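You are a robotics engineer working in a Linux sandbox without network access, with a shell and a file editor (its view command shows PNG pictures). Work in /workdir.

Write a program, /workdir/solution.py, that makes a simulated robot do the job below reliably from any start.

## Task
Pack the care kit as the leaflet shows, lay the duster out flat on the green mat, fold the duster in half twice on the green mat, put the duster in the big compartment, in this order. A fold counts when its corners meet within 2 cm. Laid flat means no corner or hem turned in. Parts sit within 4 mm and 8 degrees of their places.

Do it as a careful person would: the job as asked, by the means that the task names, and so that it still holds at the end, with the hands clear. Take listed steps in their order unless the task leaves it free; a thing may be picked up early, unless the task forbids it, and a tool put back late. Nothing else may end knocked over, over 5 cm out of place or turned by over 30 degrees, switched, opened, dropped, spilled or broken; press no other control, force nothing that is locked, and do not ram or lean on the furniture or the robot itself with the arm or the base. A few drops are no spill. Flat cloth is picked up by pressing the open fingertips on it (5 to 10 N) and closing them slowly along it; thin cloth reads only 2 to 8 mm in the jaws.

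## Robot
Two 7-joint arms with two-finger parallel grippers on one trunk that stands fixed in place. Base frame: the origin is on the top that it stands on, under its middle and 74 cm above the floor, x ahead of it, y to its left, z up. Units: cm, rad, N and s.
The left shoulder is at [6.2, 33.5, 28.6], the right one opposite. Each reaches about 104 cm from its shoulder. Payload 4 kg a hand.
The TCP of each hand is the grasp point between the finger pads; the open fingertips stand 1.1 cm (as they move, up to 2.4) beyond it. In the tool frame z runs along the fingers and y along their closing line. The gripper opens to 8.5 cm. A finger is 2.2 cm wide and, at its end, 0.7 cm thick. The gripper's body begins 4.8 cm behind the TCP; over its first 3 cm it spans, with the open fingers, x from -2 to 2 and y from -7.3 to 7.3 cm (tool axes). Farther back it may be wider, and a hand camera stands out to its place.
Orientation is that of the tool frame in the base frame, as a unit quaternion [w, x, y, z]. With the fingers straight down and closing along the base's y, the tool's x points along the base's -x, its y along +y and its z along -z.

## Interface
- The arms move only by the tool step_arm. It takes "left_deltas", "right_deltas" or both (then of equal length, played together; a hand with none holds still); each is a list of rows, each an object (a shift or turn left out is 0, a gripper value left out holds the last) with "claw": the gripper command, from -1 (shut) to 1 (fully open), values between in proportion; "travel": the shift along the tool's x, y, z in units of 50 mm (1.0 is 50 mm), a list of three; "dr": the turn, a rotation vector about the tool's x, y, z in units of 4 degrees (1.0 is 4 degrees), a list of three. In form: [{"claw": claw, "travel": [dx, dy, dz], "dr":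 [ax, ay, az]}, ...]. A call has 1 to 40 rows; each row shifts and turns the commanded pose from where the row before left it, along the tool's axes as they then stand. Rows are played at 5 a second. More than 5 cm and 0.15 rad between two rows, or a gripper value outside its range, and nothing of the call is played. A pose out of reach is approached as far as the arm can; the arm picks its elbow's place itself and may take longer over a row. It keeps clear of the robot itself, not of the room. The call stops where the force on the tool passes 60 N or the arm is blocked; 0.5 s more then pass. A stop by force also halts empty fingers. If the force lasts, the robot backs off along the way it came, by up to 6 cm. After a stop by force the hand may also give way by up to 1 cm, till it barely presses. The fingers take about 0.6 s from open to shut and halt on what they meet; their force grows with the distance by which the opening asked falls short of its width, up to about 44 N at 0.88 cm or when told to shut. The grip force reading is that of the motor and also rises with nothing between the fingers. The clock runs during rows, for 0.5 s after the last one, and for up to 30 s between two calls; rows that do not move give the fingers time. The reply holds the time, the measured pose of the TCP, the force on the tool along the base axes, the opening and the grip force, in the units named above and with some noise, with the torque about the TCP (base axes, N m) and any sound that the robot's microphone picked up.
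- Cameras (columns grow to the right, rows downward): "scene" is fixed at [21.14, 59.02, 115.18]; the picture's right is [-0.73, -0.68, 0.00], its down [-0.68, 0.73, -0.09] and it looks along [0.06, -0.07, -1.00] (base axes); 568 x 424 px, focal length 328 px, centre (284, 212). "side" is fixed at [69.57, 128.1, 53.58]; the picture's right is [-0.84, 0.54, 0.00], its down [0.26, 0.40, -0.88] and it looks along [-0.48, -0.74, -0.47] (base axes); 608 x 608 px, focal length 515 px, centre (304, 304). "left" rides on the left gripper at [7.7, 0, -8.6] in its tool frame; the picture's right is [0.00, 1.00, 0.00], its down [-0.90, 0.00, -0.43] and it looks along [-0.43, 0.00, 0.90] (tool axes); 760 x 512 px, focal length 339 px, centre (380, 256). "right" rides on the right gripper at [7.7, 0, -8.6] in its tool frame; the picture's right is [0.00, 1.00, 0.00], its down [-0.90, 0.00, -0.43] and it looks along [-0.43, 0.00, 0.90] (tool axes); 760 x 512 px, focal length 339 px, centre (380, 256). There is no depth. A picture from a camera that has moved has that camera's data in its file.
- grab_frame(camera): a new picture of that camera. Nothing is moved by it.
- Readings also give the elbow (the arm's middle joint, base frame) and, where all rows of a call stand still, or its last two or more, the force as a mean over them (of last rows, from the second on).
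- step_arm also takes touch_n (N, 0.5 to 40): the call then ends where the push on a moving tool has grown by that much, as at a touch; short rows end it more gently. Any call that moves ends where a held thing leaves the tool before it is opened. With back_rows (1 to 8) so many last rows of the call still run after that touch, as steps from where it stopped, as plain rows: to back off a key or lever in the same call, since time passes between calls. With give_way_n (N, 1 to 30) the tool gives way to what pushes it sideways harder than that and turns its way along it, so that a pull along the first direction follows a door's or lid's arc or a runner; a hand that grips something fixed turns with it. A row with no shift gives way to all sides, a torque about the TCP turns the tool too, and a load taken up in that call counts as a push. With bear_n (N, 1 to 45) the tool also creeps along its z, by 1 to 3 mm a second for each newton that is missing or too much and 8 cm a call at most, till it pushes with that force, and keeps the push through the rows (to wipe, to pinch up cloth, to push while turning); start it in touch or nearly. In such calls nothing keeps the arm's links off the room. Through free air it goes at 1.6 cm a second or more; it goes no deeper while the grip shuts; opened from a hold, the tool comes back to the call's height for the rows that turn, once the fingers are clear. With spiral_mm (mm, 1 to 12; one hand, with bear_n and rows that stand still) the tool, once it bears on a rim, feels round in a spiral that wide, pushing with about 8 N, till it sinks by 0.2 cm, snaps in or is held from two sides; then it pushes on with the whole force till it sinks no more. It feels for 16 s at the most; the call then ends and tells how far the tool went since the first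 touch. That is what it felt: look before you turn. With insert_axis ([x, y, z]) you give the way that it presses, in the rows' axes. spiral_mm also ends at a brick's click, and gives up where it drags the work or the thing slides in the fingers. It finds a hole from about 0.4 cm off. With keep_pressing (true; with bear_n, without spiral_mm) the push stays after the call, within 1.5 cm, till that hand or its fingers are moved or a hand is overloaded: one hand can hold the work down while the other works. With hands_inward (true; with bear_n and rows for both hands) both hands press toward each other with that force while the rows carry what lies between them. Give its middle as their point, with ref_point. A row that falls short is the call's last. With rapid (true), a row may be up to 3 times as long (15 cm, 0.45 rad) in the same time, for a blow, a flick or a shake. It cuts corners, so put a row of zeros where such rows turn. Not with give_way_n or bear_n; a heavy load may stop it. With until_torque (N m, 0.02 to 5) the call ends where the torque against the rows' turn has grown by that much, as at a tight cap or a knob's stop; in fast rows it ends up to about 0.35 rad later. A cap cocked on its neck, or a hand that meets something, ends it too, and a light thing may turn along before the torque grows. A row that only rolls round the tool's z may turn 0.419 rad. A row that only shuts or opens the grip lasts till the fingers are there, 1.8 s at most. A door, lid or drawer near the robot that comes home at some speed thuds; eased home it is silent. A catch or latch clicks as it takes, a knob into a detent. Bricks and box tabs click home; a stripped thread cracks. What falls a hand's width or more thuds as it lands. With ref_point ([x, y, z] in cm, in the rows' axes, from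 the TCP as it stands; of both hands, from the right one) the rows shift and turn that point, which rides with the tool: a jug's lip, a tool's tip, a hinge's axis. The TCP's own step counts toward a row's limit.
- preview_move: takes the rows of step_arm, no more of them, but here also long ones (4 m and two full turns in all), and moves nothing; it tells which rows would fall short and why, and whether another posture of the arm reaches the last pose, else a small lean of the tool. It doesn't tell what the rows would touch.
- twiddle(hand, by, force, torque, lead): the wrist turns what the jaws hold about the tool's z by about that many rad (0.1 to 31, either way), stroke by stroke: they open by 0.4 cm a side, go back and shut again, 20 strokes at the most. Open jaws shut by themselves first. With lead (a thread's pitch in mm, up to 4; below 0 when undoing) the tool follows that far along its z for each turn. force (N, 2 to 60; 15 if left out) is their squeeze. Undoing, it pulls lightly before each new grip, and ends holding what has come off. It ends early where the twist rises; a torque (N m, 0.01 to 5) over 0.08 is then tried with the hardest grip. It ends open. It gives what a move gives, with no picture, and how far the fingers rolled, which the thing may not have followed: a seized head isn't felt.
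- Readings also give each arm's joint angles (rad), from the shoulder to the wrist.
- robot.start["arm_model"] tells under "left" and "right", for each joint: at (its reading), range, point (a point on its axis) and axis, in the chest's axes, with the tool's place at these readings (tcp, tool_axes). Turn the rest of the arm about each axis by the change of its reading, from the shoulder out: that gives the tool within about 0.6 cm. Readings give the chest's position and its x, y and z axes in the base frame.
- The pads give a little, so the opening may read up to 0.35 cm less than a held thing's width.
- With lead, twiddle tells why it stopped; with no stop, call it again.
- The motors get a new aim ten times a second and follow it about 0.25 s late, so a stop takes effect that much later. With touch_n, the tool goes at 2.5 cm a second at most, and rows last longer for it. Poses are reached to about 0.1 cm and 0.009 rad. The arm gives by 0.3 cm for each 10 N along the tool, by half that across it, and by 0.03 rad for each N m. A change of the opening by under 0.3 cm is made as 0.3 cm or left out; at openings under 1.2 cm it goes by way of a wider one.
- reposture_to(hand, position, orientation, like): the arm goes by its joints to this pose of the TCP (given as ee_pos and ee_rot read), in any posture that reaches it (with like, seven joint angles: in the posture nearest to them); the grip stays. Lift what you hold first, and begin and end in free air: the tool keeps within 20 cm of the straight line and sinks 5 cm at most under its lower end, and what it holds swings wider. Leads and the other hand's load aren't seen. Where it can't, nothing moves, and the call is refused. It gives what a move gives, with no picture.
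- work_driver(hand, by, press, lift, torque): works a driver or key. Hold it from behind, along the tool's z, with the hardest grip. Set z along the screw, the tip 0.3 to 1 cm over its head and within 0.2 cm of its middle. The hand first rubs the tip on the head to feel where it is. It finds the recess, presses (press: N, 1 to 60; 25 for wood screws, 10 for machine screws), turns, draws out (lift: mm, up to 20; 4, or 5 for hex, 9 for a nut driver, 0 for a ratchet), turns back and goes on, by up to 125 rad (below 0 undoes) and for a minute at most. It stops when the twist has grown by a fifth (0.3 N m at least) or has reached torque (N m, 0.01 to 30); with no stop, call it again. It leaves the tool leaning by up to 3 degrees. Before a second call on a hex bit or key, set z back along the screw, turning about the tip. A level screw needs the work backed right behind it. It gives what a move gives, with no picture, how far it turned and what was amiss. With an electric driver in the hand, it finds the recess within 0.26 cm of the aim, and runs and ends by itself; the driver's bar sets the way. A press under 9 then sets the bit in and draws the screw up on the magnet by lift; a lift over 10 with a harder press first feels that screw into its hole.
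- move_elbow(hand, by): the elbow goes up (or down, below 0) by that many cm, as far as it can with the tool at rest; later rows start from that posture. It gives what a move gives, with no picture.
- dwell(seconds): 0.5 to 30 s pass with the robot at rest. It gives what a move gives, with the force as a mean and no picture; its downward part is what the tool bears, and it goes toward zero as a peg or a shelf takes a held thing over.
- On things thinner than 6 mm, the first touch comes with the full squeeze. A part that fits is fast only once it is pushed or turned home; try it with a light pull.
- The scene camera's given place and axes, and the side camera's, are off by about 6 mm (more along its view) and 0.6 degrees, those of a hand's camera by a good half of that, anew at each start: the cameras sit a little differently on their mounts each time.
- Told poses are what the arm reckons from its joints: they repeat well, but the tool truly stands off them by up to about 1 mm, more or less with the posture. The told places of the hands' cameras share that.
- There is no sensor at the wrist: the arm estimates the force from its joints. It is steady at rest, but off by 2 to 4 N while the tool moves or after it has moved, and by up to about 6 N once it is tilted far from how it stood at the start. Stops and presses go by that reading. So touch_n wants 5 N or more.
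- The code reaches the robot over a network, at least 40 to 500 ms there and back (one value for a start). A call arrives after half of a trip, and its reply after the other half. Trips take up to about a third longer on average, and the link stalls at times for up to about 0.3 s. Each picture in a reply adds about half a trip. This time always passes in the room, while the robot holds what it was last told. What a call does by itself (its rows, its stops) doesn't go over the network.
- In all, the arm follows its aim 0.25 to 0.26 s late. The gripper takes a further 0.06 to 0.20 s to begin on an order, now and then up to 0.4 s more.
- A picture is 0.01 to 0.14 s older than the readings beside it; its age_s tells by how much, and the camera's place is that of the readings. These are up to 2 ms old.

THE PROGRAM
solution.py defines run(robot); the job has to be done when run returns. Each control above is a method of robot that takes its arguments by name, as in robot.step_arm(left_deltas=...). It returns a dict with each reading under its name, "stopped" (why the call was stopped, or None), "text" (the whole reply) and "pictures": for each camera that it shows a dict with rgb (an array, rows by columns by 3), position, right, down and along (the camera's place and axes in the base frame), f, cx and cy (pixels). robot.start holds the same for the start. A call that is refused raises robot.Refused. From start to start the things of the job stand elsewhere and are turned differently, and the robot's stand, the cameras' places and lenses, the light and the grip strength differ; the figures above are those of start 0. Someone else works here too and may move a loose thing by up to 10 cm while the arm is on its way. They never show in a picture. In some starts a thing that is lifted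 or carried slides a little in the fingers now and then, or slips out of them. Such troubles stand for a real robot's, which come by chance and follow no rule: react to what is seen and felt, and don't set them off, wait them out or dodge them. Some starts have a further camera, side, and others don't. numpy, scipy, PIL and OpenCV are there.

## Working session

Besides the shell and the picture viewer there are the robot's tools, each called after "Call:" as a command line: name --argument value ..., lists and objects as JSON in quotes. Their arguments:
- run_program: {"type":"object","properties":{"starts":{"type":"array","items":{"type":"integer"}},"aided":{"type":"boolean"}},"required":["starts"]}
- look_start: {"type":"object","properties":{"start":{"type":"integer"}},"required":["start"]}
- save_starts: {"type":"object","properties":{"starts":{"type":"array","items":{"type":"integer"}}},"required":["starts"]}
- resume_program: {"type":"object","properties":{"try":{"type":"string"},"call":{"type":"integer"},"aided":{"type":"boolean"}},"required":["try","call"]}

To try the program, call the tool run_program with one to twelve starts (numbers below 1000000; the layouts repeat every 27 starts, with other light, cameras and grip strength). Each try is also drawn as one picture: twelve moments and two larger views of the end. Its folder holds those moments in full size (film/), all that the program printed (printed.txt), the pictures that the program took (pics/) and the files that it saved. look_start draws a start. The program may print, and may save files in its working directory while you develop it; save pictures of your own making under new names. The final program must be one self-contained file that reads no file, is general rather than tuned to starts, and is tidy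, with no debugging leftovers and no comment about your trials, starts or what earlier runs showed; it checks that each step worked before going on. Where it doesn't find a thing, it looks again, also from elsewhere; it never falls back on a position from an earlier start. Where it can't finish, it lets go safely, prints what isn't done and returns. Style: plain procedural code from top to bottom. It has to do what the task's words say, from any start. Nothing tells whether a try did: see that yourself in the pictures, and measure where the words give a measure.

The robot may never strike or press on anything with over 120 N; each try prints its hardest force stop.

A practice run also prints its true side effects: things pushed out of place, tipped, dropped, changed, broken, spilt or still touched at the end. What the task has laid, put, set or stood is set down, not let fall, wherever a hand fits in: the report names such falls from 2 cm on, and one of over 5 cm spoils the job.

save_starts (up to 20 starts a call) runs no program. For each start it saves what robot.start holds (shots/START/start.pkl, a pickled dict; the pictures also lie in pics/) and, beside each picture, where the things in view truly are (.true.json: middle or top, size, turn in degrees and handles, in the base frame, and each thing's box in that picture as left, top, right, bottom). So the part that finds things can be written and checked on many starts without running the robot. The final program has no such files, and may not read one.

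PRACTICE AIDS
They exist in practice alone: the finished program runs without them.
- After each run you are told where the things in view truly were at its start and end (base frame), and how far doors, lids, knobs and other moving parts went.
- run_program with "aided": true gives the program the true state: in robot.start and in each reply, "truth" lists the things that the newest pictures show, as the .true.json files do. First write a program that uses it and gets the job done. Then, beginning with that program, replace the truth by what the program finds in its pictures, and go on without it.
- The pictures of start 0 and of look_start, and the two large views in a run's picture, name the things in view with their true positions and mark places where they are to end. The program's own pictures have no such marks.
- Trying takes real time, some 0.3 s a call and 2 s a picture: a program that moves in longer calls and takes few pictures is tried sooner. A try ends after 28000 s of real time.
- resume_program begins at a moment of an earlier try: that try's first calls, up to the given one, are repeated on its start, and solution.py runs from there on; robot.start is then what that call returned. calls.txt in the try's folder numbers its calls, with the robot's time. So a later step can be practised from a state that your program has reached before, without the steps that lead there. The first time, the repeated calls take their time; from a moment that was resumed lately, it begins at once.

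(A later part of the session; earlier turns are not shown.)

```bash
cd /workdir; cat src/cloth.py
```

```text
# ---------------------------------------------------------------- seeing the duster
# An outline is a counter-clockwise ring of points, STEP apart. A tip is a convex corner of it.
SIDE, CELL, STEP = 29.8, 0.15, 0.25
SIGN = {"left": 1, "right": -1}


def across(v):
    return np.array([-v[1], v[0]])


def park(hand):
    fly(pose((32, -18), 22, -np.pi / 2) if hand == "right" else pose((32, 68), 28, -2.2), hand)


def overview(shift):
    """Two pictures from high over the table in front of the left arm, with the right arm out of the way."""
    park("right")
    views = []
    for spot, yaw in (((26, 18.5), -np.pi / 2), ((30, -20.5), -np.pi)):
        fly(pose(S["shoulder"]["left"][:2] + spot + shift, 35, yaw), gap=8.5)
        raise_elbows()
        views.append(picture())
    return views


def map_of(views, colour, corner, size, z):
    """The cells of the plane at height z that have the colour in every view that shows them."""
    return np.fmin.reduce([from_above(view, mask_of(view, colour), corner, size, z, CELL) for view in views]) > 0.5


def largest_patch(mask):
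    rings = cv2.findContours(np.uint8(mask), cv2.RETR_EXTERNAL, cv2.CHAIN_APPROX_NONE)[0]
    return max(rings, key=cv2.contourArea, default=np.zeros((1, 1, 2), np.int32))[:, 0, ::-1]


def find_mat():
    """Finds the middle of the green mat and the table's front edge."""
    for shift in ((0, 0), (7, 0), (4, 10)):
        views, corner = overview(shift), S["shoulder"]["left"][:2] - (20, 40)
        green, pale = [map_of(views, colour, corner, (90, 90), 0.1) for colour in ("mat", "table")]
        ring = largest_patch(cv2.morphologyEx(np.uint8(green), cv2.MORPH_OPEN, np.ones((9, 9))))
        low, high = ring.min(0), ring.max(0)
        beyond = pale[high[0] + 6:, low[1]:high[1] + 1].mean(1) < 0.5
        if np.all(np.abs((high - low) * CELL - 2 * MAT_HALF) < 2) and beyond.any():
            S["mat"], S["edge"] = corner + CELL * (low + high) / 2, corner[0] + CELL * (high[0] + 6 + beyond.argmax())
            log("MAT", S["mat"], S["edge"], truth("green mat") and truth("green mat")["top"])  # DEV
            return
    raise Unfinished("the green mat was not found")


def outline_in(views, z):
    """The outline of the duster at the height z, on the table or in the big compartment, or None."""
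    corner = np.array([0, S["mat"][1] - 56])
    size = (S["edge"] + 5, S["case"][1, 3] + CASE_SIZE[1] / 2 - corner[1])
    brown, orange = [map_of(views, colour, corner, size, z) for colour in ("brown", "orange")]
    cells = corner + CELL * np.dstack(np.indices(brown.shape))
    x, y = np.moveaxis((cells - S["case"][:2, 3]) @ S["case"][:2, :2], -1, 0)
    on_table = (cells[..., 0] < S["edge"] - 0.4) & (y < -CASE_SIZE[1] / 2 - 0.6)
    mask = np.where(on_table, brown, orange & ((x > DIVIDER_X) | (y < -CASE_SIZE[1] / 2)))
    ring = corner + CELL * largest_patch(cv2.morphologyEx(np.uint8(mask), cv2.MORPH_OPEN, np.ones((3, 3))))
    if abs(area(ring)) < 40:
        return None
    ring = ndimage.gaussian_filter1d(ring[::int(np.sign(area(ring)))], 1.5, axis=0, mode="wrap")
    run = np.r_[0, np.cumsum(np.linalg.norm(np.diff(ring, axis=0), axis=1))]
    return np.column_stack([np.interp(np.arange(0, run[-1], STEP), run, c) for c in ring.T])


def area(ring):
    return cv2.contourArea(ring.astype(np.float32), oriented=True)


def tips_on(ring):
    """The outline's tips, each with its index, point, angle, way into the cloth and the ways of its two sides."""
    def arm(sign, near, far):
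        ways = np.roll(ring, -sign * far, 0) - np.roll(ring, -sign * near, 0)
        return np.arctan2(ways[:, 1], ways[:, 0])

    sharp = (arm(-1, 0, 10) - arm(1, 0, 10)) % (2 * np.pi)
    ahead, behind = arm(1, 3, 18), arm(-1, 3, 18)
    angle = (behind - ahead + 0.5) % (2 * np.pi) - 0.5
    peaks = np.flatnonzero((sharp == ndimage.minimum_filter1d(sharp, 21, mode="wrap")) & (sharp < 2.5))
    return [dict(k=k, at=ring[k], angle=angle[k], way=heading(ahead[k] + angle[k] / 2), ahead=heading(ahead[k]), behind=heading(behind[k]))
            for k in peaks]


def bow(ring, a, b):
    """How far the outline strays from the straight line on its way from one tip to another."""
    between = np.roll(ring, -a["k"], 0)[:(b["k"] - a["k"]) % len(ring) + 1]
    return np.abs((between - a["at"]) @ across(unit(b["at"] - a["at"]))).max()


def look_at_compartment():
    views = [view_from(compartment() + shift, 24, yaw) for shift, yaw in (((0, 3), -np.pi / 2), ((-2, -6), -np.pi))]
    case_in(views)
    return views


def look_at_duster(z, in_case):
    """The duster's outline at the height z. Looks from elsewhere while it is not seen."""
    for attempt, shift in enumerate(((0, 0), (7, 0), (4, 10), (4, -8))):
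        views = (look_at_compartment() if in_case or attempt else []) + overview(shift)
        S["last views"] = views[-2:]  # DEV
        ring = outline_in(views, z)
        if ring is not None:
            return ring
    raise Unfinished("the duster was not found")


def box_of(ring):
    """The corners of the four-sided figure that fits the outline's sides, counter-clockwise from the near right one."""
    corners = cv2.boxPoints(cv2.minAreaRect(ring.astype(np.float32))).astype(float)
    corners = corners[np.argsort(bearing((corners - corners.mean(0)).T))]
    for _ in range(2):
        lines = []
        for a, b in zip(corners, np.roll(corners, -1, 0)):
            along, off = (ring - a) @ (b - a) / np.sum((b - a) ** 2), (ring - a) @ across(unit(b - a))
            side = ring[(np.abs(along - 0.5) < 0.4) & (np.abs(off) < 4)]
            line = cv2.fitLine(np.float32(side if len(side) > 9 else [a, b]), cv2.DIST_HUBER, 0.2, 0.01, 0.01).ravel()
            lines.append(np.r_[across(line[:2]), across(line[:2]) @ line[2:]])
        corners = np.array([np.linalg.lstsq(np.array([p, q])[:, :2], [p[2], q[2]], rcond=None)[0] for p, q in zip(np.roll(lines, 1, 0), lines)])
    return corners


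def has_shape(ring, size, short, over, blunt):
    """Whether the outline is a rectangle of this size along x and y, with its sides short or over and its corners blunt by no more."""
    corners = box_of(ring)
    off = np.linalg.norm(np.roll(corners, -1, 0) - corners, axis=1) - np.tile(size, 2)
    log("shape?", size, area(ring) / np.prod(size), area(ring) / area(corners), off, distance.cdist(corners, ring).min(1))  # DEV
    return -short < off.min() and off.max() < over and distance.cdist(corners, ring).min(1).max() < blunt and area(ring) > 0.96 * area(corners)


def compartment():
    return carried(S["case"], np.r_[COMPARTMENT, 0])[:2]


def put_in(ring):
    return np.abs((ring - compartment()) @ S["case"][:2, :2]).max() < 9.4


# ---------------------------------------------------------------- handling the duster

def surface(point):
    return MAT_Z if np.all(np.abs(point - S["mat"]) < MAT_HALF) else ground_at(np.r_[point, 0])


def upright_at(point, z, yaw):
    return pose(point, z + TIP, yaw)


def low_pose(hand, point, z, yaw, beside, slack):
    """The easiest pose with both shut fingertips at the point and the height z, within about the slack of the yaw; its cost first."""
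    swing, lean = [a.ravel() for a in np.meshgrid(np.linspace(-1.2, 1.2, 17), np.linspace(-0.75, 0.75, 21))]
    way = heading(yaw + swing).T
    back = TIP * np.sin(lean) - np.clip(lean * 2, -0.5, 0.5)
    poses = np.column_stack([point - way * back[:, None], z + TIP * np.cos(lean) + 1.1 * np.abs(np.sin(lean)), yaw + swing, way * lean[:, None]])
    cost = 3 * strain(hand, poses, beside) + 3 * np.abs(lean) + 0.5 * np.abs(swing) + 4 * np.maximum(0, np.abs(swing) - slack)
    return cost.min(), poses[cost.argmin()]


def tipped(point, z, yaw, lean):
    """The pose with the shut fingertips at the point and the height z."""
    p = pose((0, 0), 0, yaw, lean)
    p[:3] = np.r_[point, z] - tips_of(p)
    return p


def held():
    return [hand for hand in HANDS if 0.12 < opening(hand) < 2]


def come_down(poses, gap):
    """Brings the hands over the poses and down to them. Tells whether they got there."""
    for hand in sorted(poses):
        fly(raised(poses[hand], 10), hand, gap=gap)
    raise_elbows()
    return all(move({h: [raised(p, z) for z in heights] for h, p in poses.items()}) for heights in ((10, 5), (3, 1.5, 0.6, 0)))


def pinch(poses, gap, ways=None):
    """Presses the open fingertips on the cloth, shuts them at the poses and lifts a little. Returns the hands that hold cloth.

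    With a way into the cloth, the inner fingertip stays put while the outer one comes from beyond the edge.
    """
    starts = dict(poses)
    for hand in ways or ():
        closing = heading(poses[hand][3] + np.pi / 2)
        starts[hand] = shifted(poses[hand], -closing * np.sign(closing @ ways[hand]) * gap / 2)
    if not come_down(starts, gap):
        return []
    shares = np.r_[0, np.linspace(0, 1, 7), 1, 1]
    if not move({h: starts[h] + shares[:, None] * (p - starts[h]) for h, p in poses.items()}, gap=gap * (1 - shares), bear_n=7):
        grip(poses, 0)
    log("pinched", {h: (opening(h), force(h)[2], measured(h)[2] - poses[h][2]) for h in poses})  # DEV
    move({h: [raised(p, 2.5)] for h, p in poses.items()}, step=1)
    S["aim"].update({h: measured(h) for h in poses})
    rel("lifted")  # DEV
    return held()


def stroke(point, shift, gap):
    """Presses the left fingertips lightly on the cloth at the point and draws it along by the shift."""
    tight = min((point, point + shift), key=lambda spot: np.linalg.norm(spot - S["shoulder"]["left"][:2]))
    plans = [low_pose("left", tight, surface(point), yaw, S["aim"]["right"], 0.3) for yaw in wrap(bearing(shift), np.pi) + np.arange(-2, 1) * np.pi]
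    p = shifted(min(plans, key=lambda plan: plan[0])[1], point - tight)
    p[:3] += (TIP - fingertips(gap)) * axes(p)[:, 2]
    fly(raised(p, 8), gap=gap)
    move({"left": [raised(p, 2), raised(p, 1), raised(p, 0.4)]})
    move({"left": [raised(p, 0.4)] * 2 + [shifted(raised(p, 0.4), shift)]}, step=0.5, bear_n=4)
    log("stroked", point, shift, force("left"))  # DEV
    glide({"left": [raised(S["aim"]["left"], 9)]}, step=3)


def let_go(hands, gap=3.0, sweeps=None):
    """Opens the fingers, sweeps the loose flap outward with them, draws them off along themselves and lifts the hands."""
    grip(hands, gap)
    if sweeps:
        move({h: [shifted(S["aim"][h], sweeps[h])] for h in hands}, step=1)
    back = {h: S["aim"][h] - np.r_[4 * axes(S["aim"][h])[:, 2], 0, 0, 0] for h in hands}
    glide({h: [p, raised(p, 6)] for h, p in back.items()}, step=2.5)


def set_down(hands):
    """Lowers what the hands still hold, over the table, and lets go."""
    if held():
        spots = {h: np.minimum(tips_of(S["aim"][h])[:2], (S["edge"] - 8, np.inf)) for h in held()}
        glide({h: [upright_at(spots[h], z, S["aim"][h][3]) for z in (tips_of(S["aim"][h])[2], surface(spots[h]) + 1.5)] for h in spots}, step=3)
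    let_go(hands)


def span_now():
    return tips_of(S["aim"]["left"])[:2] - tips_of(S["aim"]["right"])[:2]


def stretch(most):
    """Moves the hands apart until the cloth between them is taut, by so much at most. Returns a span that leaves it a little slack."""
    before = span_now()  # DEV
    move({h: [shifted(S["aim"][h], (0, SIGN[h] * most / 2))] for h in HANDS}, step=0.4, touch_n=6)
    log("stretched", np.linalg.norm(before), np.linalg.norm(span_now()), {h: (force(h), opening(h)) for h in HANDS}, S["reply"]["stopped"])  # DEV
    return np.linalg.norm(span_now()) - 1


# ---------------------------------------------------------------- opening the duster out
# What trails last when hanging cloth is drawn onto the table is a corner. With one corner held and any other spot, it is the next corner.

def easy_yaw(yaw):
    return np.clip(yaw, -4.0, -0.6)


def trail(hand):
    """Lets the duster hang from one hand and draws it down along the table, toward that hand's side."""
    let_go([other(hand)])
    park(other(hand))
    now, way = S["aim"][hand], ((-19, 38), (-16, 32), (-5, 17), (14, 3), (20, 1.5))
    path = [upright_at((S["edge"] - 16, S["mat"][1] - 14 + SIGN[hand] * y), z, easy_yaw(now[3])) for y, z in way]
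    glide({hand: [upright_at(np.minimum(now[:2], (S["edge"] - 8, np.inf)), max(now[2], 24), now[3])] + path}, step=3.5)
    dus("trailed")  # DEV


def spread():
    """Lets the duster hang taut between the hands and draws it over the table's front edge toward the robot. Tells whether both held on."""
    line, middle = span_now(), np.mean([tips_of(S["aim"][h])[:2] for h in HANDS], axis=0)
    span, turn, edge = np.linalg.norm(line), wrap(np.pi / 2 - bearing(line)), S["edge"]
    hang, yaws = np.array([edge - 9, S["mat"][1] - 13]), {h: (S["aim"][h][3], easy_yaw(S["aim"][h][3] + turn)) for h in HANDS}
    if not glide({h: [upright_at(middle + t * (hang - middle) + SIGN[h] * span / 2 * heading(bearing(line) + t * turn), z, np.interp(t, (0, 1), yaws[h]))
                      for t, z in ((0, 12), (0.25, 22), (0.5, 28), (0.75, 31), (1, 32))] for h in HANDS}):
        return False
    span = stretch(38 - span)
    dus("hanging")  # DEV
    right = np.array([max(14, edge - 29.5), min(S["mat"][1] + 1 - span, 21)])
    ends, way = {"right": right, "left": right + (0, span)}, ((edge - 9, 32), (edge + 2, 32), (edge + 1, 20), (edge - 9, 9), (22, 3))
    last = {h: low_pose(h, ends[h], 1.5, yaws[h][1], raised(S["aim"][other(h)], 99), 0.6)[1] for h in HANDS}
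    return len(held()) == 2 and glide({h: [upright_at((x, ends[h][1]), z, last[h][3]) for x, z in way] + [last[h]] for h in HANDS}, step=3)


def pinch_point(ring, tip):
    """A point behind the tip, deep enough to keep the pinch's crease away from a corner and off the table's edge."""
    points = tip["at"] + S["v"]["deep"] * heading(bearing(tip["way"]) + np.linspace(-0.6, 0.6, 13)).T
    point = max(points, key=lambda point: cv2.pointPolygonTest(np.float32(ring), tuple(point), True))
    return np.minimum(point, (S["edge"] - 3.5, np.inf))


def plan_pinch(hand, ring, trailing, misses):
    """The pose for pinching behind a tip that is sharp, easy to reach and far along the trailing way; or None."""
    beside, best = S["aim"][other(hand)], (np.inf, None)
    for tip in tips_on(ring):
        point = pinch_point(ring, tip) + np.random.uniform(-1, 1, 2) * min(misses, 1)
        line = SIGN[hand] * (point - tips_of(beside)[:2]) if held() else np.array([0, 20])
        turn = wrap(np.pi / 2 - bearing(line))
        closing = across(line) if S["v"]["close"] == "across" and trailing[0] else tip["way"]
        for yaw in wrap(bearing(closing) - np.pi / 2, np.pi) + np.arange(-2, 2) * np.pi:
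            hard, p = low_pose(hand, point, surface(point), yaw, beside, 0.3)
            cost = (0.5 * hard + abs(easy_yaw(p[3] + turn) - p[3] - turn) + 3 * max(tip["angle"], 1.4) - tip["at"] @ trailing
                    + max(0, np.linalg.norm(line) - 25) * trailing[0])
            if cost < best[0] and abs(turn) < 2.3 and np.linalg.norm(line) > 11 and strain(hand, p[None], beside)[0] < 1:
                best = cost, p
                S["chosen"] = {hand: tip}  # DEV
    return best[1]


def look_beside(hand):
    """The outline as the free hand sees it while the other one holds on."""
    fly(pose((33, S["mat"][1] + 10), 35, -np.pi / 2) if hand == "left" else pose((38, S["mat"][1] - 23), 35, -np.pi), hand, gap=8.5)
    raise_elbows()
    views = [picture(hand)]
    S["last views"] = views * 2  # DEV
    return outline_in(views, 0.4)


def open_out(ring):
    """Hand over hand: one hand keeps its hold while the other takes the corner that trails, until a whole hem lies on the far side."""
    hand, trailing, misses = "left", np.zeros(2), 0
    for _ in range(9):
        p = plan_pinch(hand, ring, trailing, misses)
        show(hand, ring, tips_on(ring), S.get("chosen"))  # DEV
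        if p is None:
            break
        misses = 0 if hand in pinch({hand: p}, S["v"]["gap"] + 0.7 * min(misses, 3)) else misses + 1
        if len(held()) == 2 and spread():
            trailing = np.array([1, 0])
            hand = hand if opening(hand) > max(0.38, opening(other(hand))) else other(hand)
        elif not held():
            break
        elif not misses:
            hand = other(held()[0])
            trailing = np.array([0, SIGN[hand]])
            trail(other(hand))
        let_go([hand])
        ring = look_beside(hand)
        seen(ring, 0, False)  # DEV
        if ring is None or far_hem(ring, 0):
            break
    set_down(HANDS)


# ---------------------------------------------------------------- laying the duster flat
# A pinch creases the cloth, and a creased corner stays turned in. So the corners are slid over the table's edge and taken by their faces.

def far_hem(ring, slack):
    """The two corners of a whole hem on the duster's far side, for each hand; or None. Slack, from 0 to 1, makes the test milder."""
    for a, b in itertools.permutations(tips_on(ring), 2):
        line = b["at"] - a["at"]
        square = all(1.2 - 0.1 * slack < tip["angle"] < 1.85 + 0.15 * slack for tip in (a, b))
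        if 27 - slack < np.linalg.norm(line) < 31.5 and unit(line)[1] > 0.86 - 0.06 * slack and bow(ring, a, b) < 2 + slack and square:
            S["chosen"] = {"right": a, "left": b}  # DEV
            return {"right": a["at"], "left": b["at"]}
    return None


def slide(line, start, goal):
    """Both hands press on the duster at the ends of this line and slide its middle from the start to the goal, turning it along y."""
    turn, half = wrap(np.pi / 2 - bearing(line)), np.linalg.norm(line) / 2
    marks = [both_eased({h: upright_at(start + t * (goal - start) + SIGN[h] * half * heading(bearing(line) + t * turn), MAT_Z + 0.3,
                                       (t - 1) * turn - np.pi / 2) for h in HANDS}) for t in (0, 0, 0, 0.25, 0.5, 0.75, 1)]
    done = come_down(marks[0], 0) and move({h: [mark[h] for mark in marks] for h in HANDS}, step=0.8, bear_n=4)
    dus("slid")  # DEV
    glide({h: [raised(S["aim"][h], 9)] for h in HANDS}, step=3)
    return done


def slide_hem(hem, beyond):
    """Slides the hem to so far beyond the table's front edge."""
    line = hem["left"] - hem["right"]
    start = (hem["left"] + hem["right"]) / 2 + 4.5 * across(unit(line))
    return slide(line - 9 * unit(line), start, np.array([S["edge"] + beyond - 4.5, np.clip(start[1], 30, 38)]))


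def at_edge(hand, y, z, gap):
    """The pose that points along the table's front edge, with the lower fingertip just off it at this y and z."""
    p = pose((S["edge"] + 1.7, y), z, SIGN[hand] * (np.pi / 2 - 0.25) - np.pi / 2, -1.05 * heading(SIGN[hand] * (np.pi / 2 - 0.25)))
    R = axes(p)
    p[:3] += gap / 2 * R[:, 1] * np.sign(R[2, 1]) - fingertips(gap) * R[:, 2]
    return p


def take_corners(ring):
    """Each hand comes from its side and shuts on the corner that hangs over the table's edge. Tells whether both hold."""
    rim = ring[np.abs(ring[:, 0] - S["edge"] + 1.5) < 1, 1]
    log("rim", rim.min(initial=99), rim.max(initial=0))  # DEV
    if not len(rim) or not 24 < np.ptp(rim) < 32:
        return False
    sides, gaps = {"right": rim.min(), "left": rim.max()}, np.r_[np.linspace(8.5, 0, 10), 0, 0]
    outside = {h: at_edge(h, sides[h] + 2.5 * SIGN[h], -5, 8.5) for h in HANDS}
    for hand in HANDS:
        fly(raised(outside[hand], 14), hand, gap=8.5)
    raise_elbows()
    if move({h: [outside[h], shifted(outside[h], (0, -4.3 * SIGN[h]))] for h in HANDS}, step=1.5):
        move({h: [at_edge(h, sides[h] - 1.8 * SIGN[h], 0.2 - 5.2 * gap / 8.5, gap) for gap in gaps] for h in HANDS}, gap=gaps)
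    rel("corners")  # DEV
    if len(held()) < 2:
        let_go(HANDS)
    return len(held()) == 2


def turn_over():
    """Lifts the duster by its far corners, lets it hang and draws it over the table's edge onto the mat. Tells whether both held on."""
    move({h: [raised(S["aim"][h], 4)] for h in HANDS}, step=1.5)
    span, edge, y = stretch(6), S["edge"], S["mat"][1] - 2.5

    def at(hand, x, y, z, roll, lean):
        return tipped((x, y + SIGN[hand] * span / 2), z, (SIGN[hand] * (0.5 - roll) - 0.5) * np.pi, (0, -SIGN[hand] * lean))

    ends = np.arange(13, 20, 0.5)
    end = ends[np.argmin(strain("right", np.array([at("right", x, y, 1.8, 0.95, 0.9) for x in ends]), S["aim"]["left"]))]
    way = [(edge - 1, tips_of(S["aim"]["left"])[1] - span / 2, 12, 0.2, 1), (edge - 4, y, 24, 0.4, 0.95), (edge - 4, y, 32, 0.5, 0.9),
           (edge + 3, y, 31, 0.5, 0.9), (edge + 1, y, 20, 0.5, 0.9), (edge - 9, y, 9, 0.7, 0.8)]
    paths = {h: [at(h, *mark) for mark in way + [(end + 9, y, 4, 0.9, lean), (end, y, 1.8, 0.95, lean)]] for h, lean in zip(HANDS, (0.3, 0.9))}
    return len(held()) == 2 and glide(paths, step=3)


def lay_flat(hem):
    """Lays the duster out by its far hem, which is first drawn back if it is hidden by the table's edge. Tells whether the step worked."""
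    if max(corner[0] for corner in hem.values()) > S["edge"] - 1:
        return slide_hem(hem, -5)
    if not (slide_hem(hem, 2.7) and take_corners(look_at_duster(0.2, False))):
        return False
    if not turn_over() and held():
        trail(held()[0])
    dus("laid")  # DEV
    let_go(HANDS, 2.5)
    return True


def off_mat(corners):
    """The shift that brings the flat duster onto the mat, as far as the left arm's column allows."""
    low, high = corners.min(0), corners.max(0)
    least = np.maximum(S["mat"] - MAT_HALF, (S["shoulder"]["left"][0] + 5.3, 0))
    return np.maximum(least - low, np.minimum(0, S["mat"] + MAT_HALF - high))


def slide_onto_mat(corners):
    """Slides the flat duster by two spots behind its near hem."""
    line = corners[3] - corners[0]
    start = (corners[0] + corners[3]) / 2 - 7 * across(unit(line))
    square = corners.mean(0) + SIDE / 2 * np.array([(-1, -1), (1, 1)])
    slide(18 * unit(line), start, corners.mean(0) + off_mat(square) + (7 - SIDE / 2, 0))


# ---------------------------------------------------------------- folding

def side_tip(corners, k):
    """The middle of the side that follows the corner k, and the way into the cloth from there."""
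    a, b = corners[k], corners[(k + 1) % 4]
    return (a + b) / 2, across(unit(b - a))


def first_fold(corners):
    """Both hands lift the duster by the ends of its middle line and lay the two hanging halves down together."""
    right, left = [far + unit(near - far) * (SIDE + np.linalg.norm(near - far)) / 4 for near, far in (corners[:2], corners[:1:-1])]
    way, half, drop = unit(left - right), np.linalg.norm(left - right) / 2 - 1.4, SIDE / 2 - 2.5
    poses = {"left": low_pose("left", left - 1.4 * way, MAT_Z, bearing(-way), S["aim"]["right"], 0)[1]}
    poses["right"] = low_pose("right", right + 1.4 * way, MAT_Z, bearing(-way), poses["left"], 0)[1]
    path = (-3, drop + 2.5), (-1, drop - 1), (0.45 * drop, 0.62 * drop), (0.8 * drop, 0.25 * drop + 0.5), (drop, 1.3)
    paths = {h: [raised(poses[h], drop + 2.5)] + [upright_at(S["mat"] + (2.3 + x, side * half - 1), z, -np.pi / 2) for x, z in path]
             for h, side in (("left", 1), ("right", -1))}
    if len(pinch(poses, 5)) == 2 and glide(paths, step=2):
        dus("laid")  # DEV
        let_go(HANDS, 2.5, {h: (3.5, 0) for h in HANDS})
    else:
        set_down(HANDS)


def arch(start, end, height):
    """Poses that carry the fingertips over in an arch, from one pose to another."""
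    path = []
    for angle in np.linspace(0, np.pi, 9)[1:]:
        share = (1 - np.cos(angle)) / 2
        p = start + share * (end - start)
        p[:3] += tips_of(start) + share * (tips_of(end) - tips_of(start)) - tips_of(p) + [0, 0, height * np.sin(angle)]
        path.append(p)
    return path


def second_fold(corners):
    """The left hand takes the left end over onto the right one."""
    (start, way), (goal, _), depth = side_tip(corners, 2), side_tip(corners, 0), S["v"]["d2"]
    p = low_pose("left", start + depth * way, MAT_Z, bearing(way) - np.pi / 2, S["aim"]["right"], 0)[1]
    end = pose((0, 0), 0, bearing(way) - np.pi / 2, -0.7 * way)
    end[:3] = np.r_[goal - depth * way, 1.9] - tips_of(end)
    if pinch({"left": p}, depth + 1.5, {"left": way}) and glide({"left": arch(S["aim"]["left"], end, 10)}, step=2):
        dus("held")  # DEV
        let_go(["left"], 2.2, {"left": 5 * way})
    else:
        set_down(["left"])


def put_away(corners):
    """The left hand draws the folded duster by its closed left side over the wall into the big compartment."""
    start, way = side_tip(corners, 2)
    point, middle = start + 2.9 * way, compartment()
    p = low_pose("left", point, surface(point), bearing(way) - np.pi / 2, S["aim"]["right"], 0)[1]
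    tips = tips_of(p)
    p[4:] += 0.5 * way
    p[:3] += tips - tips_of(p)
    way_over = [upright_at(point + (0, 5), 4.2, p[3])] + [upright_at(middle + (0, y), z, -np.pi) for y, z in ((-16, 7), (-6, 7), (2, 4.5))]
    path = [q for q in way_over if q[1] > point[1] + 2 and q[1] < middle[1] + 3] + [upright_at(middle + (0, 6.5), 2.3, -np.pi)]
    if pinch({"left": p}, 5.2, {"left": way}) and glide({"left": path}, step=1.8):
        dus("put")  # DEV
        let_go(["left"])
        dus("released")  # DEV
        stroke(middle - (3, 0), np.array([0, -S["v"]["back"]]), 0)
    else:
        set_down(["left"])


def duster_job():
    """Takes the next step that the duster's look calls for, until it lies folded twice in the big compartment."""
    folds, taken, stuck = 0, False, 0
    for _ in range(40):
        ring = look_at_duster(0.4 + 0.4 * folds, taken)
        corners = box_of(ring)
        seen(ring, folds, taken)  # DEV
        flat, off = has_shape(ring, (SIDE, SIDE), 1.5, 1.2, 1.1), np.abs(off_mat(corners)).max()
        if folds == 2 and has_shape(ring, (SIDE / 2, SIDE / 2), 3 if taken else 2, 2.6 if taken else 1.6, 2.2):
            if put_in(ring):
                return
            show("put", ring)  # DEV
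            look_at_compartment()
            put_away(corners)
            taken = True
        elif folds and has_shape(ring, (SIDE / 2, SIDE), 2, 1.2, 2):
            show("fold2", ring)  # DEV
            second_fold(corners)
            folds = 2
        elif flat and off < 1.5:
            show("fold1", ring)  # DEV
            first_fold(corners)
            folds = 1
        elif flat and off < 6:
            show("slide", ring)  # DEV
            slide_onto_mat(corners)
        elif stuck < 2 and far_hem(ring, 1):
            show("hem", ring, tips_on(ring), S["chosen"])  # DEV
            folds, taken, stuck = 0, False, stuck + (not lay_flat(far_hem(ring, 1)))
        else:
            open_out(ring)
            folds, taken, stuck = 0, False, 0
    raise Unfinished("the duster is not folded twice and in the big compartment")
```

```bash
cd /workdir; cat src/see.py src/kit.py
```

```text
# ---------------------------------------------------------------- pictures
# A colour is a range of hue in degrees, one of saturation and one of brightness, with the bare table as white.
COLOURS = {"blue": (200, 245, 0.38, 1, 0.08, 9), "purple": (252, 310, 0.28, 1, 0.1, 9), "red": (-20, 12, 0.5, 1, 0.15, 9),
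           "green": (98, 130, 0.33, 1, 0.2, 9), "lemon": (41, 98, 0.4, 1, 0.1, 9), "black": (170, 460, 0, 0.45, 0, 0.33),
           "bore": (0, 360, 0, 0.4, 0, 0.6), "steel": (170, 460, 0, 0.33, 0, 0.72), "mat": (115, 170, 0.25, 1, 0.08, 0.75),
           "table": (0, 360, 0, 0.25, 0.45, 9), "brown": (12, 52, 0.33, 1, 0.12, 9), "orange": (18, 48, 0.65, 1, 0.3, 9)}


def picture(hand="left"):
    shot = S["robot"].grab_frame(camera=hand)["pictures"][hand]
    keep(shot, hand)  # DEV
    S["last view"] = prepared(shot, hand, tool_place(measured(hand)), opening(hand))  # DEV
    return prepared(shot, hand, tool_place(measured(hand)), opening(hand))


def prepared(shot, camera, tool, gap):
    """A view: the picture with the bare table as white and the fingers blanked out, and its camera's place and axes."""
    rgb = shot["rgb"].astype(np.float32)
    if camera not in S["white"]:
        px = rgb[::4, ::4].reshape(-1, 3) + 1
        pale = px[(px[:, 2] > 0.6 * px[:, 0]) & (px[:, 1] < 1.1 * px[:, 0]) & (px[:, 2] < 1.05 * px[:, 0])]
        S["white"][camera] = np.median(pale[pale.sum(1) > 0.7 * np.percentile(pale.sum(1), 95)], axis=0)
    img = rgb / S["white"][camera]
    told = np.array(shot["position"], float), np.column_stack([shot["right"], shot["down"], shot["along"]])
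    view = dict(img=img, hsv=cv2.cvtColor(cv2.GaussianBlur(img, (0, 0), 0.7), cv2.COLOR_RGB2HSV), masks={}, told=told,
                f=shot["f"], centre=np.array([shot["cx"], shot["cy"]]) - 0.5)
    view = mounted(view, S["mount"].get(camera, np.zeros(6)))
    half, tip = gap / 2, fingertips(gap)
    finger = [(1.2, half, tip - 0.1), (1.2, half + 0.9, tip - 0.1), (1.2, half + 1.9, tip - 1.6), (1.2, half + 1.9, tip - 4), (1.2, half, tip - 4.3)]
    knuckle = [(1.5, half + 0.2, tip - 4.1), (1.5, half + 3.3, tip - 4.7), (1.5, half / 2 + 5.5, -5.6), (1.5, half / 2 + 0.3, -6)]
    for spots, side in itertools.product((finger, knuckle), (-1, 1)):
        uv = project(view, carried(tool, [(x * face, y * side, z) for x, y, z in spots for face in (-1, 1)]))
        cv2.fillConvexPoly(img, cv2.convexHull(np.int32(uv)), (np.nan,) * 3)
    return view


def mounted(view, error):
    """The view with its camera shifted and turned on its mount by the six numbers of error."""
    at, R = view["told"]
    return dict(view, at=at + R @ error[:3], R=R @ rot(error[3:]))


def mask_of(view, colour):
    if colour not in view["masks"]:
        low, high, pale, rich, dark, bright = COLOURS[colour]
        hue, saturation, value = np.moveaxis(view["hsv"], -1, 0)
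        inside = ((hue - low) % 360 <= high - low) & (saturation >= pale) & (saturation <= rich) & (value >= dark) & (value < bright)
        view["masks"][colour] = inside + 0 * view["img"][..., 0]
    return view["masks"][colour]


def project(view, points):
    d = (np.asarray(points, float) - view["at"]) @ view["R"]
    return view["centre"] + view["f"] * d[..., :2] / np.maximum(d[..., 2:], 1e-3)


def on_plane(view, uv, z):
    d = (np.asarray(uv, float) - view["centre"]) / view["f"]
    ray = np.concatenate([d, np.ones_like(d[..., :1])], -1) @ view["R"].T
    return view["at"] + ray * ((z - view["at"][2]) / ray[..., 2:])


def sample(img, uv):
    """Bilinear values at the pixel places; nan outside of the picture."""
    uv = np.asarray(uv, np.float32)
    flat = uv.reshape(-1, uv.shape[-2], 2)
    out = cv2.remap(img, flat[..., 0], flat[..., 1], cv2.INTER_LINEAR, borderValue=(np.nan,) * 3)
    return out.reshape(uv.shape[:-1] + img.shape[2:])


def from_above(view, img, corner, size, z, cell):
    """An image of the view as a map of the plane at height z: rows run along x, columns along y."""
    x, y = np.meshgrid(*[corner[k] + cell * np.arange(int(size[k] / cell)) for k in (0, 1)], indexing="ij")
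    return sample(img, project(view, np.dstack([x, y, np.full_like(x, z)])))


def edges_near(view, uv, normal, reach, colour=None):
    """The best edge within reach along each outward normal: where the colour ends or, with none, where a pocket's rim is."""
    steps = np.arange(-reach - 2, reach + 2.1, 0.5)
    line = uv[:, None] + steps[:, None] * normal[:, None]
    img = sample(view["img"], line)
    rise = img[:, 6:-2] - img[:, 2:-6]
    if colour is None:
        strength = rise[..., 0] - 2 * np.maximum(0, img[:, 8:, 2] - 0.75 * img[:, 8:, 0])
    elif colour == "bore":
        strength = rise[..., 2] * (img[:, :-8, 2] < 0.6)
    else:
        mask = sample(mask_of(view, colour), line)
        strength = np.linalg.norm(rise, axis=2) * mask[:, :-8] * (1 - mask[:, 8:])
    strength = np.nan_to_num(strength)
    k = 1 + np.argmax(strength[:, 1:-1], axis=1)
    before, peak, after = [strength[np.arange(len(uv)), k + d] for d in (-1, 0, 1)]
    shift = steps[k + 4] + 0.25 * np.clip((after - before) / np.maximum(2 * peak - before - after, 1e-6), -1, 1)
    return uv + shift[:, None] * normal, peak > 0.08


def edge_fit(outlines, pixels, start, spread, reaches):
    """Varies the numbers, about as far as their spread allows, until a model's outlines lie on the pictures' edges.

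    outlines(numbers) lists (view, model points, their outward normals in the picture, colour), and
    pixels(numbers, view, points) projects such points. Returns the numbers and the share of the outlines that was matched.
    """
    numbers = start = np.array(start, float)
    for reach in reaches:
        found, total = [], 0
        for view, points, normal, colour in outlines(numbers):
            uv = pixels(numbers, view, points)
            edge, good = edges_near(view, uv, normal, reach, colour)
            found.append((view, points[good], normal[good], edge[good]))
            total += np.sum(np.isfinite(sample(view["img"], uv)[:, 0]))

        def misfit(scaled):
            return np.concatenate([np.sum((pixels(start + scaled * spread, v, p) - e) * n, axis=1) for v, p, n, e in found] + [scaled])

        fit = optimize.least_squares(misfit, (numbers - start) / spread, loss="soft_l1", f_scale=0.5, max_nfev=8)
        numbers = start + fit.x * spread
    return numbers, np.sum(np.abs(fit.fun[:-len(start)]) < 1.2) / max(total, 20)


# ---------------------------------------------------------------- the case and the parts
# A place is a 4 x 4 matrix. The case's x runs from the tray to the big compartment; a part's origin is the middle of its foot.
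# A size is (length, width) for a rectangle and (diameter,) for a circle. A solid is (colour, middle, size, foot z, top z).
# A hold is the point between the fingertips, the hand's yaw on the part, the part's width there and the least height of the tips
# in the case. A part fits its pocket in so many ways, with this turn; a round one has none. Its rests are how it can lie.
CASE_SIZE, RIM_Z, TRAY_Z, FLOOR_Z, DIVIDER_X = np.array([33.0, 20.0]), 2.6, 1.8, 0.6, -3.25
COMPARTMENT = np.array([6.5, 0.0])
RESTS = {"upright": (0, 0, 0), "toppled": (0, np.pi / 2, 0), "on its side": (np.pi / 2, 0, 0), "flipped": (np.pi, 0, 0)}
ROUND = dict(turn=0, ways=0, rests=("upright", "toppled"))
PARTS = {
    "fret eraser": dict(pocket=(-6.95, -2.05), hole=(4.55, 2.55), height=2.8, turn=0, ways=2, rests=("upright", "toppled", "on its side"),
                        holds=[((0, 0, 1.4), 0, 2.4, 2.0), ((0, 0, 1.65), np.pi / 2, 4.4, 2.7)],
                        solids=[("green", (0, 0), (4.32, 2.32), 0.06, 2.74)]),
    "string winder": dict(pocket=(-6.55, 5.35), hole=(4.95, 6.95), height=2.2, turn=-np.pi / 2, ways=1, patch=(1.3, -0.85),
                          rests=("upright", "on its side", "flipped"),
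                          holds=[((1.89, -1.4, 1.0), 0, 1.9, 2.0), ((1.57, -1.4, 1.0), np.pi / 2, 3.6, 2.0)],
                          entry=[(0.3, 1.7, -0.12), (0.3, 0.75, -0.12), (-0.1, 0.72, -0.12), (-0.05, 0.3, -0.06)],
                          solids=[("blue", (1.89, -1.4), (2.86, 1.79), 0.18, 2.1), ("blue", (0.17, 0.03), (0.72, 4.24), 0.27, 2.1),
                                  ("black", (-1.79, 1.53), (2.89, 1.44), 0.31, 1.99)]),
    "steel slide": dict(ROUND, pocket=(-6.95, -7.05), hole=(2.55,), height=5.5, holds=[((0, 0, 3.0), 0, 2.4, 2.7)],
                        solids=[("bore", (0, 0), (1.88,), 5.5, 5.5), (None, (0, 0), (2.4,), 0, 5.5)], lying=[("steel", (0, 0), (2.0,), 0, 5.5)]),
    "pick tin": dict(ROUND, pocket=(-12.95, 6.45), hole=(4.75,), height=3.0, holds=[((0, 0, 1.7), 0, 4.65, 2.7)],
                     rests=("upright", "toppled", "flipped"), solids=[("red", (0, 0), (4.6,), 2.15, 2.97), (None, (0, 0), (4.5,), 0, 2.15)]),
    "cleaner bottle": dict(ROUND, pocket=(-12.95, -7.15), hole=(3.35,), height=8.5, holds=[((0, 0, 3.7), 0, 3.2, 2.7)],
                           solids=[("blue", (0, 0), (1.86,), 7.05, 8.45), ("blue", (0, 0), (3.2,), 1.6, 5.4),
                                   (None, (0, 0), (3.1,), 5.6, 6.2), (None, (0, 0), (3.1,), 0, 1.6)]),
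    "lemon oil bottle": dict(ROUND, pocket=(-12.95, -2.75), hole=(2.75,), height=7.5, holds=[((0, 0, 2.9), 0, 2.6, 2.7)],
                             solids=[("lemon", (0, 0), (2.56,), 0.08, 5.2), (None, (0, 0), (2.1,), 5.3, 5.9), ("black", (0, 0), (1.8,), 6.0, 7.45)]),
    "string wax stick": dict(ROUND, pocket=(-12.95, 1.35), hole=(2.15,), height=6.4, holds=[((0, 0, 3.5), 0, 2.0, 2.7)],
                             solids=[("purple", (0, 0), (1.93,), 0.08, 6.34)]),
}


def border(middle, size, z, count=24):
    """Points around a circle or a rectangle at the height z, counter-clockwise."""
    around = heading(np.pi / 4 + np.arange(count) * 2 * np.pi / count).T
    if len(size) == 2:
        around /= np.abs(around).max(1, keepdims=True)
    return np.c_[middle + around * size / 2, np.full(count, z)]


def corners_of(solid, sunk=0):
    _, middle, size, foot, top = solid
    return np.vstack([border(middle, size, z, 24 if len(size) == 1 else 4) for z in (max(foot, sunk), top)])


def outward(along):
    """Normals of an outline that runs clockwise on the screen."""
    return along[:, ::-1] * [1, -1] / (np.linalg.norm(along, axis=1, keepdims=True) + 1e-9)


def fit_case(views, case, calibrate=False):
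    """Fits the pockets' rims: the case's place, the left camera's error and the share that was matched."""
    rims = [border(part["pocket"], part["hole"], TRAY_Z, 32) for part in PARTS.values()]
    points = np.vstack([(r + np.roll(r, 1, 0)) / 2 for r in rims])
    along = np.vstack([np.roll(r, 1, 0) - r for r in rims])

    def pixels(numbers, view, points):
        return project(mounted(view, numbers[3:]) if calibrate else view, carried(flat_place(numbers, 0, numbers[2]), points))

    def outlines(numbers):
        return [(v, points, outward(pixels(numbers, v, points + along / 10) - pixels(numbers, v, points)), None) for v in views]

    start = np.r_[case[:2, 3], bearing(case[:, 0]), [0] * 6 * calibrate]
    spread = np.r_[1, 1, 0.02, [0.4, 0.4, 0.4, 0.007, 0.007, 0.007] * calibrate]
    numbers, share = edge_fit(outlines, pixels, start, spread, (14, 7, 4, 2) if calibrate else (8, 3, 2))
    return flat_place(numbers, 0, numbers[2]), numbers[3:], share


def search_case(view):
    """The rough place of the case, from the pattern of the tray's pockets, or None."""
    cell, corner = 0.3, view["at"][:2] - 45
    cork = np.nan_to_num(from_above(view, view["img"][..., 0] - view["img"][..., 2], corner, (90, 90), TRAY_Z, cell))
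    middle = np.mean([p["pocket"] for p in PARTS.values()], axis=0)
    best = (0.45, None)
    for yaw in np.radians(np.arange(0, 360, 4)):
        pattern, used = np.ones((81, 81), np.float32), np.zeros((81, 81), np.float32)
        shapes = [(used, 1, (-9.6, 0), (12.4, 18.6))] + [(pattern, 0, p["pocket"], p["hole"]) for p in PARTS.values()]
        for canvas, value, at, size in shapes:
            ring = carried(flat_place((0, 0), 0, yaw), border(at - middle, size, 0))
            cv2.fillPoly(canvas, [np.int32(ring[:, 1::-1] / cell + 40.5)], value)
        pattern = (pattern - pattern[used > 0].mean()) * used
        match = cv2.matchTemplate(cork, pattern / np.sum(pattern ** 2), cv2.TM_CCORR) / 0.2
        if match.max() > best[0]:
            spot = corner + cell * (np.array(np.unravel_index(match.argmax(), match.shape)) + 40)
            best = match.max(), flat_place(spot, 0, yaw) @ flat_place(-middle, 0, 0)
    S["match"] = best[0]  # DEV
    return best[1]


def pocket_place(name):
    return S["case"] @ flat_place(PARTS[name]["pocket"], FLOOR_Z, PARTS[name]["turn"])


def upright(place):
    return place[2, 2] > 0.85


def solids_of(name, standing):
    """The part's solids; the slide, a mirror, looks different when it lies."""
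    return PARTS[name]["solids"] if standing else PARTS[name].get("lying", PARTS[name]["solids"])


def lowest(name, place):
    return min(carried(place, corners_of(solid))[:, 2].min() for solid in PARTS[name]["solids"])


def silhouettes(name, place, views):
    """For each view and coloured solid of the part: points of its free outline, their normals in the picture and its colour."""
    solids, out = solids_of(name, upright(place)), []
    sunk = TRAY_Z - place[2, 3] if "case" in S and np.linalg.norm((place - pocket_place(name))[:3, 3]) < 0.8 else 0
    corners = [corners_of(solid, sunk) for solid in solids]
    for view in views:
        flat = [project(view, carried(place, c)).astype(np.float32) for c in corners]
        hulls = [cv2.convexHull(uv, returnPoints=False).ravel() for uv in flat]
        for i, (colour, _, _, _, top) in enumerate(solids):
            if colour is None:
                continue
            hull = np.r_[hulls[i], hulls[i][0]]
            sides = np.diff(flat[i][hull], axis=0)
            run = np.r_[0, np.cumsum(np.linalg.norm(sides, axis=1) + 1e-6)]
            at = (np.arange(32) + 0.5) * run[-1] / 32
            points = np.column_stack([np.interp(at, run, c) for c in corners[i][hull].T])
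            normal = outward(sides[np.searchsorted(run, at) - 1])
            outside = project(view, carried(place, points)) + 1.5 * normal
            free = np.ones(32, bool)
            for k, solid in enumerate(solids):
                if k != i and (solid[4] > top or solid[0] == colour and solid[4] == top or not upright(place)):
                    ring = flat[k][hulls[k]]
                    free &= np.any(np.sum((outside[:, None] - ring) * outward(np.roll(ring, -1, 0) - ring), axis=2) > 0, axis=1)
            if free.any():
                out.append((view, points[free], normal[free], colour))
    return out


def fit_part(name, place, views, spread, reach=10):
    """Fits the part's outline, shifting and turning it along the base's axes by about the spread: its place and the matched share."""
    def moved(numbers):
        change = place_of(numbers)
        change[:3, 3] += place[:3, 3] - change[:3, :3] @ place[:3, 3]
        return change @ place

    numbers, share = edge_fit(lambda n: silhouettes(name, moved(n), views), lambda n, view, points: project(view, carried(moved(n), points)),
                              np.zeros(6), np.maximum(spread, 1e-4), (reach, 4, 2))
    return moved(numbers), share


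def likeness(name, place, views, slack=0.2):
    """How well the part's colours fill its outlines at this place and stop there, from -1 to 1."""
    marks = [[]]
    for view, points, normal, colour in silhouettes(name, place, views):
        uv = project(view, carried(place, points))
        margin = max(3.2, slack * view["f"] / np.linalg.norm(place[:3, 3] - view["at"]))
        if colour == "bore":
            inner, ring, outer = [sample(view["img"], uv + k * margin * normal)[:, 2] for k in (-1, 0.5, 1.5)]
            marks.append(np.clip(3 - 4 * inner / (np.fmax(ring, outer) + 1e-3), 0, 1) * np.clip(ring * 5, 0, 1))
        else:
            marks.append(sample(mask_of(view, colour), uv - margin * normal) - sample(mask_of(view, colour), uv + margin * normal))
    marks = np.concatenate(marks)
    return np.nansum(marks) / (np.isfinite(marks).sum() + 8)


def patches_of(solid, view):
    """The middles of the patches in the view that have the solid's colour and about its size."""
    colour, _, size, foot, top = solid
    _, _, boxes, centres = cv2.connectedComponentsWithStats(np.uint8(mask_of(view, colour) > 0))
    spots = on_plane(view, centres[1:], (foot + top) / 2) - view["at"]
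    seen = boxes[1:, 4] * (spots @ view["R"][:, 2] / view["f"]) ** 2 / (size[0] * size[-1])
    return centres[1:][(seen > 0.3) & (seen < 8) & (np.linalg.norm(spots, axis=1) < 70)]


def crossings(patches):
    """The points over the table at which the lines of sight to patches in different views meet."""
    heights, points = np.arange(0.5, 9.5, 0.25)[:, None], []
    for (one, uv), (another, other_uv) in itertools.combinations(patches, 2):
        if one is not another:
            rays = on_plane(one, uv, heights), on_plane(another, other_uv, heights)
            gaps = np.linalg.norm(rays[0] - rays[1], axis=1)
            point = np.mean(rays, axis=0)[gaps.argmin()]
            if gaps.min() < 1.2 and all(np.linalg.norm(point - known) > 0.6 for known in points):
                points.append(point)
    return points


def middle_of(name, place):
    return carried(place, (0, 0, PARTS[name]["height"] / 2))


def search_part(name, views, fallen):
    """The part's place, or None. It is taken to stand on the table unless it may have fallen."""
    part, best = PARTS[name], (0.4, None)
    taken = [middle_of(n, place) for n, place in S["parts"].items() if n != name]
    for rest in (None,) + (part["rests"] if fallen else ()):
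        solid = solids_of(name, rest in (None, "upright"))[0]
        level = (solid[3] + solid[4]) / 2
        patches = [(view, uv) for view in views for uv in patches_of(solid, view)]
        points = crossings(patches) if rest else [on_plane(view, uv, level) for view, uv in patches]
        yaws = np.arange(0, 2 * np.pi, np.pi / 12) if part["ways"] or rest == "toppled" else [0]
        lie = place_of([0, 0, 0, *RESTS[rest or "upright"]]) @ flat_place(np.negative(part.get("patch", (0, 0))), -level, 0)
        seeds = [flat_place(point, point[2], yaw) @ lie for point in points for yaw in yaws]
        seeds = [s for s in seeds if lowest(name, s) < 4 and all(np.linalg.norm(middle_of(name, s) - spot) > 1.7 for spot in taken)]
        spread = [1, 1, 1, 0.2, 0.2, 0.3] if rest else [1, 1, 0, 0, 0, 0.3 * bool(part["ways"])]
        for seed in sorted(seeds, key=lambda seed: -likeness(name, seed, views, 0.4))[:5]:
            place = fit_part(name, seed, views, spread, 14)[0]
            mark = likeness(name, place, views) - {None: 0, "upright": 0.05}.get(rest, 0.08)
            log("cand", name, rest, mark, off_truth(name, place)) if fallen else None  # DEV
            if mark > best[0] and -0.8 < lowest(name, place) < 4:
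                best = mark, place
    S["share"] = best[0]  # DEV
    return best[1]
```

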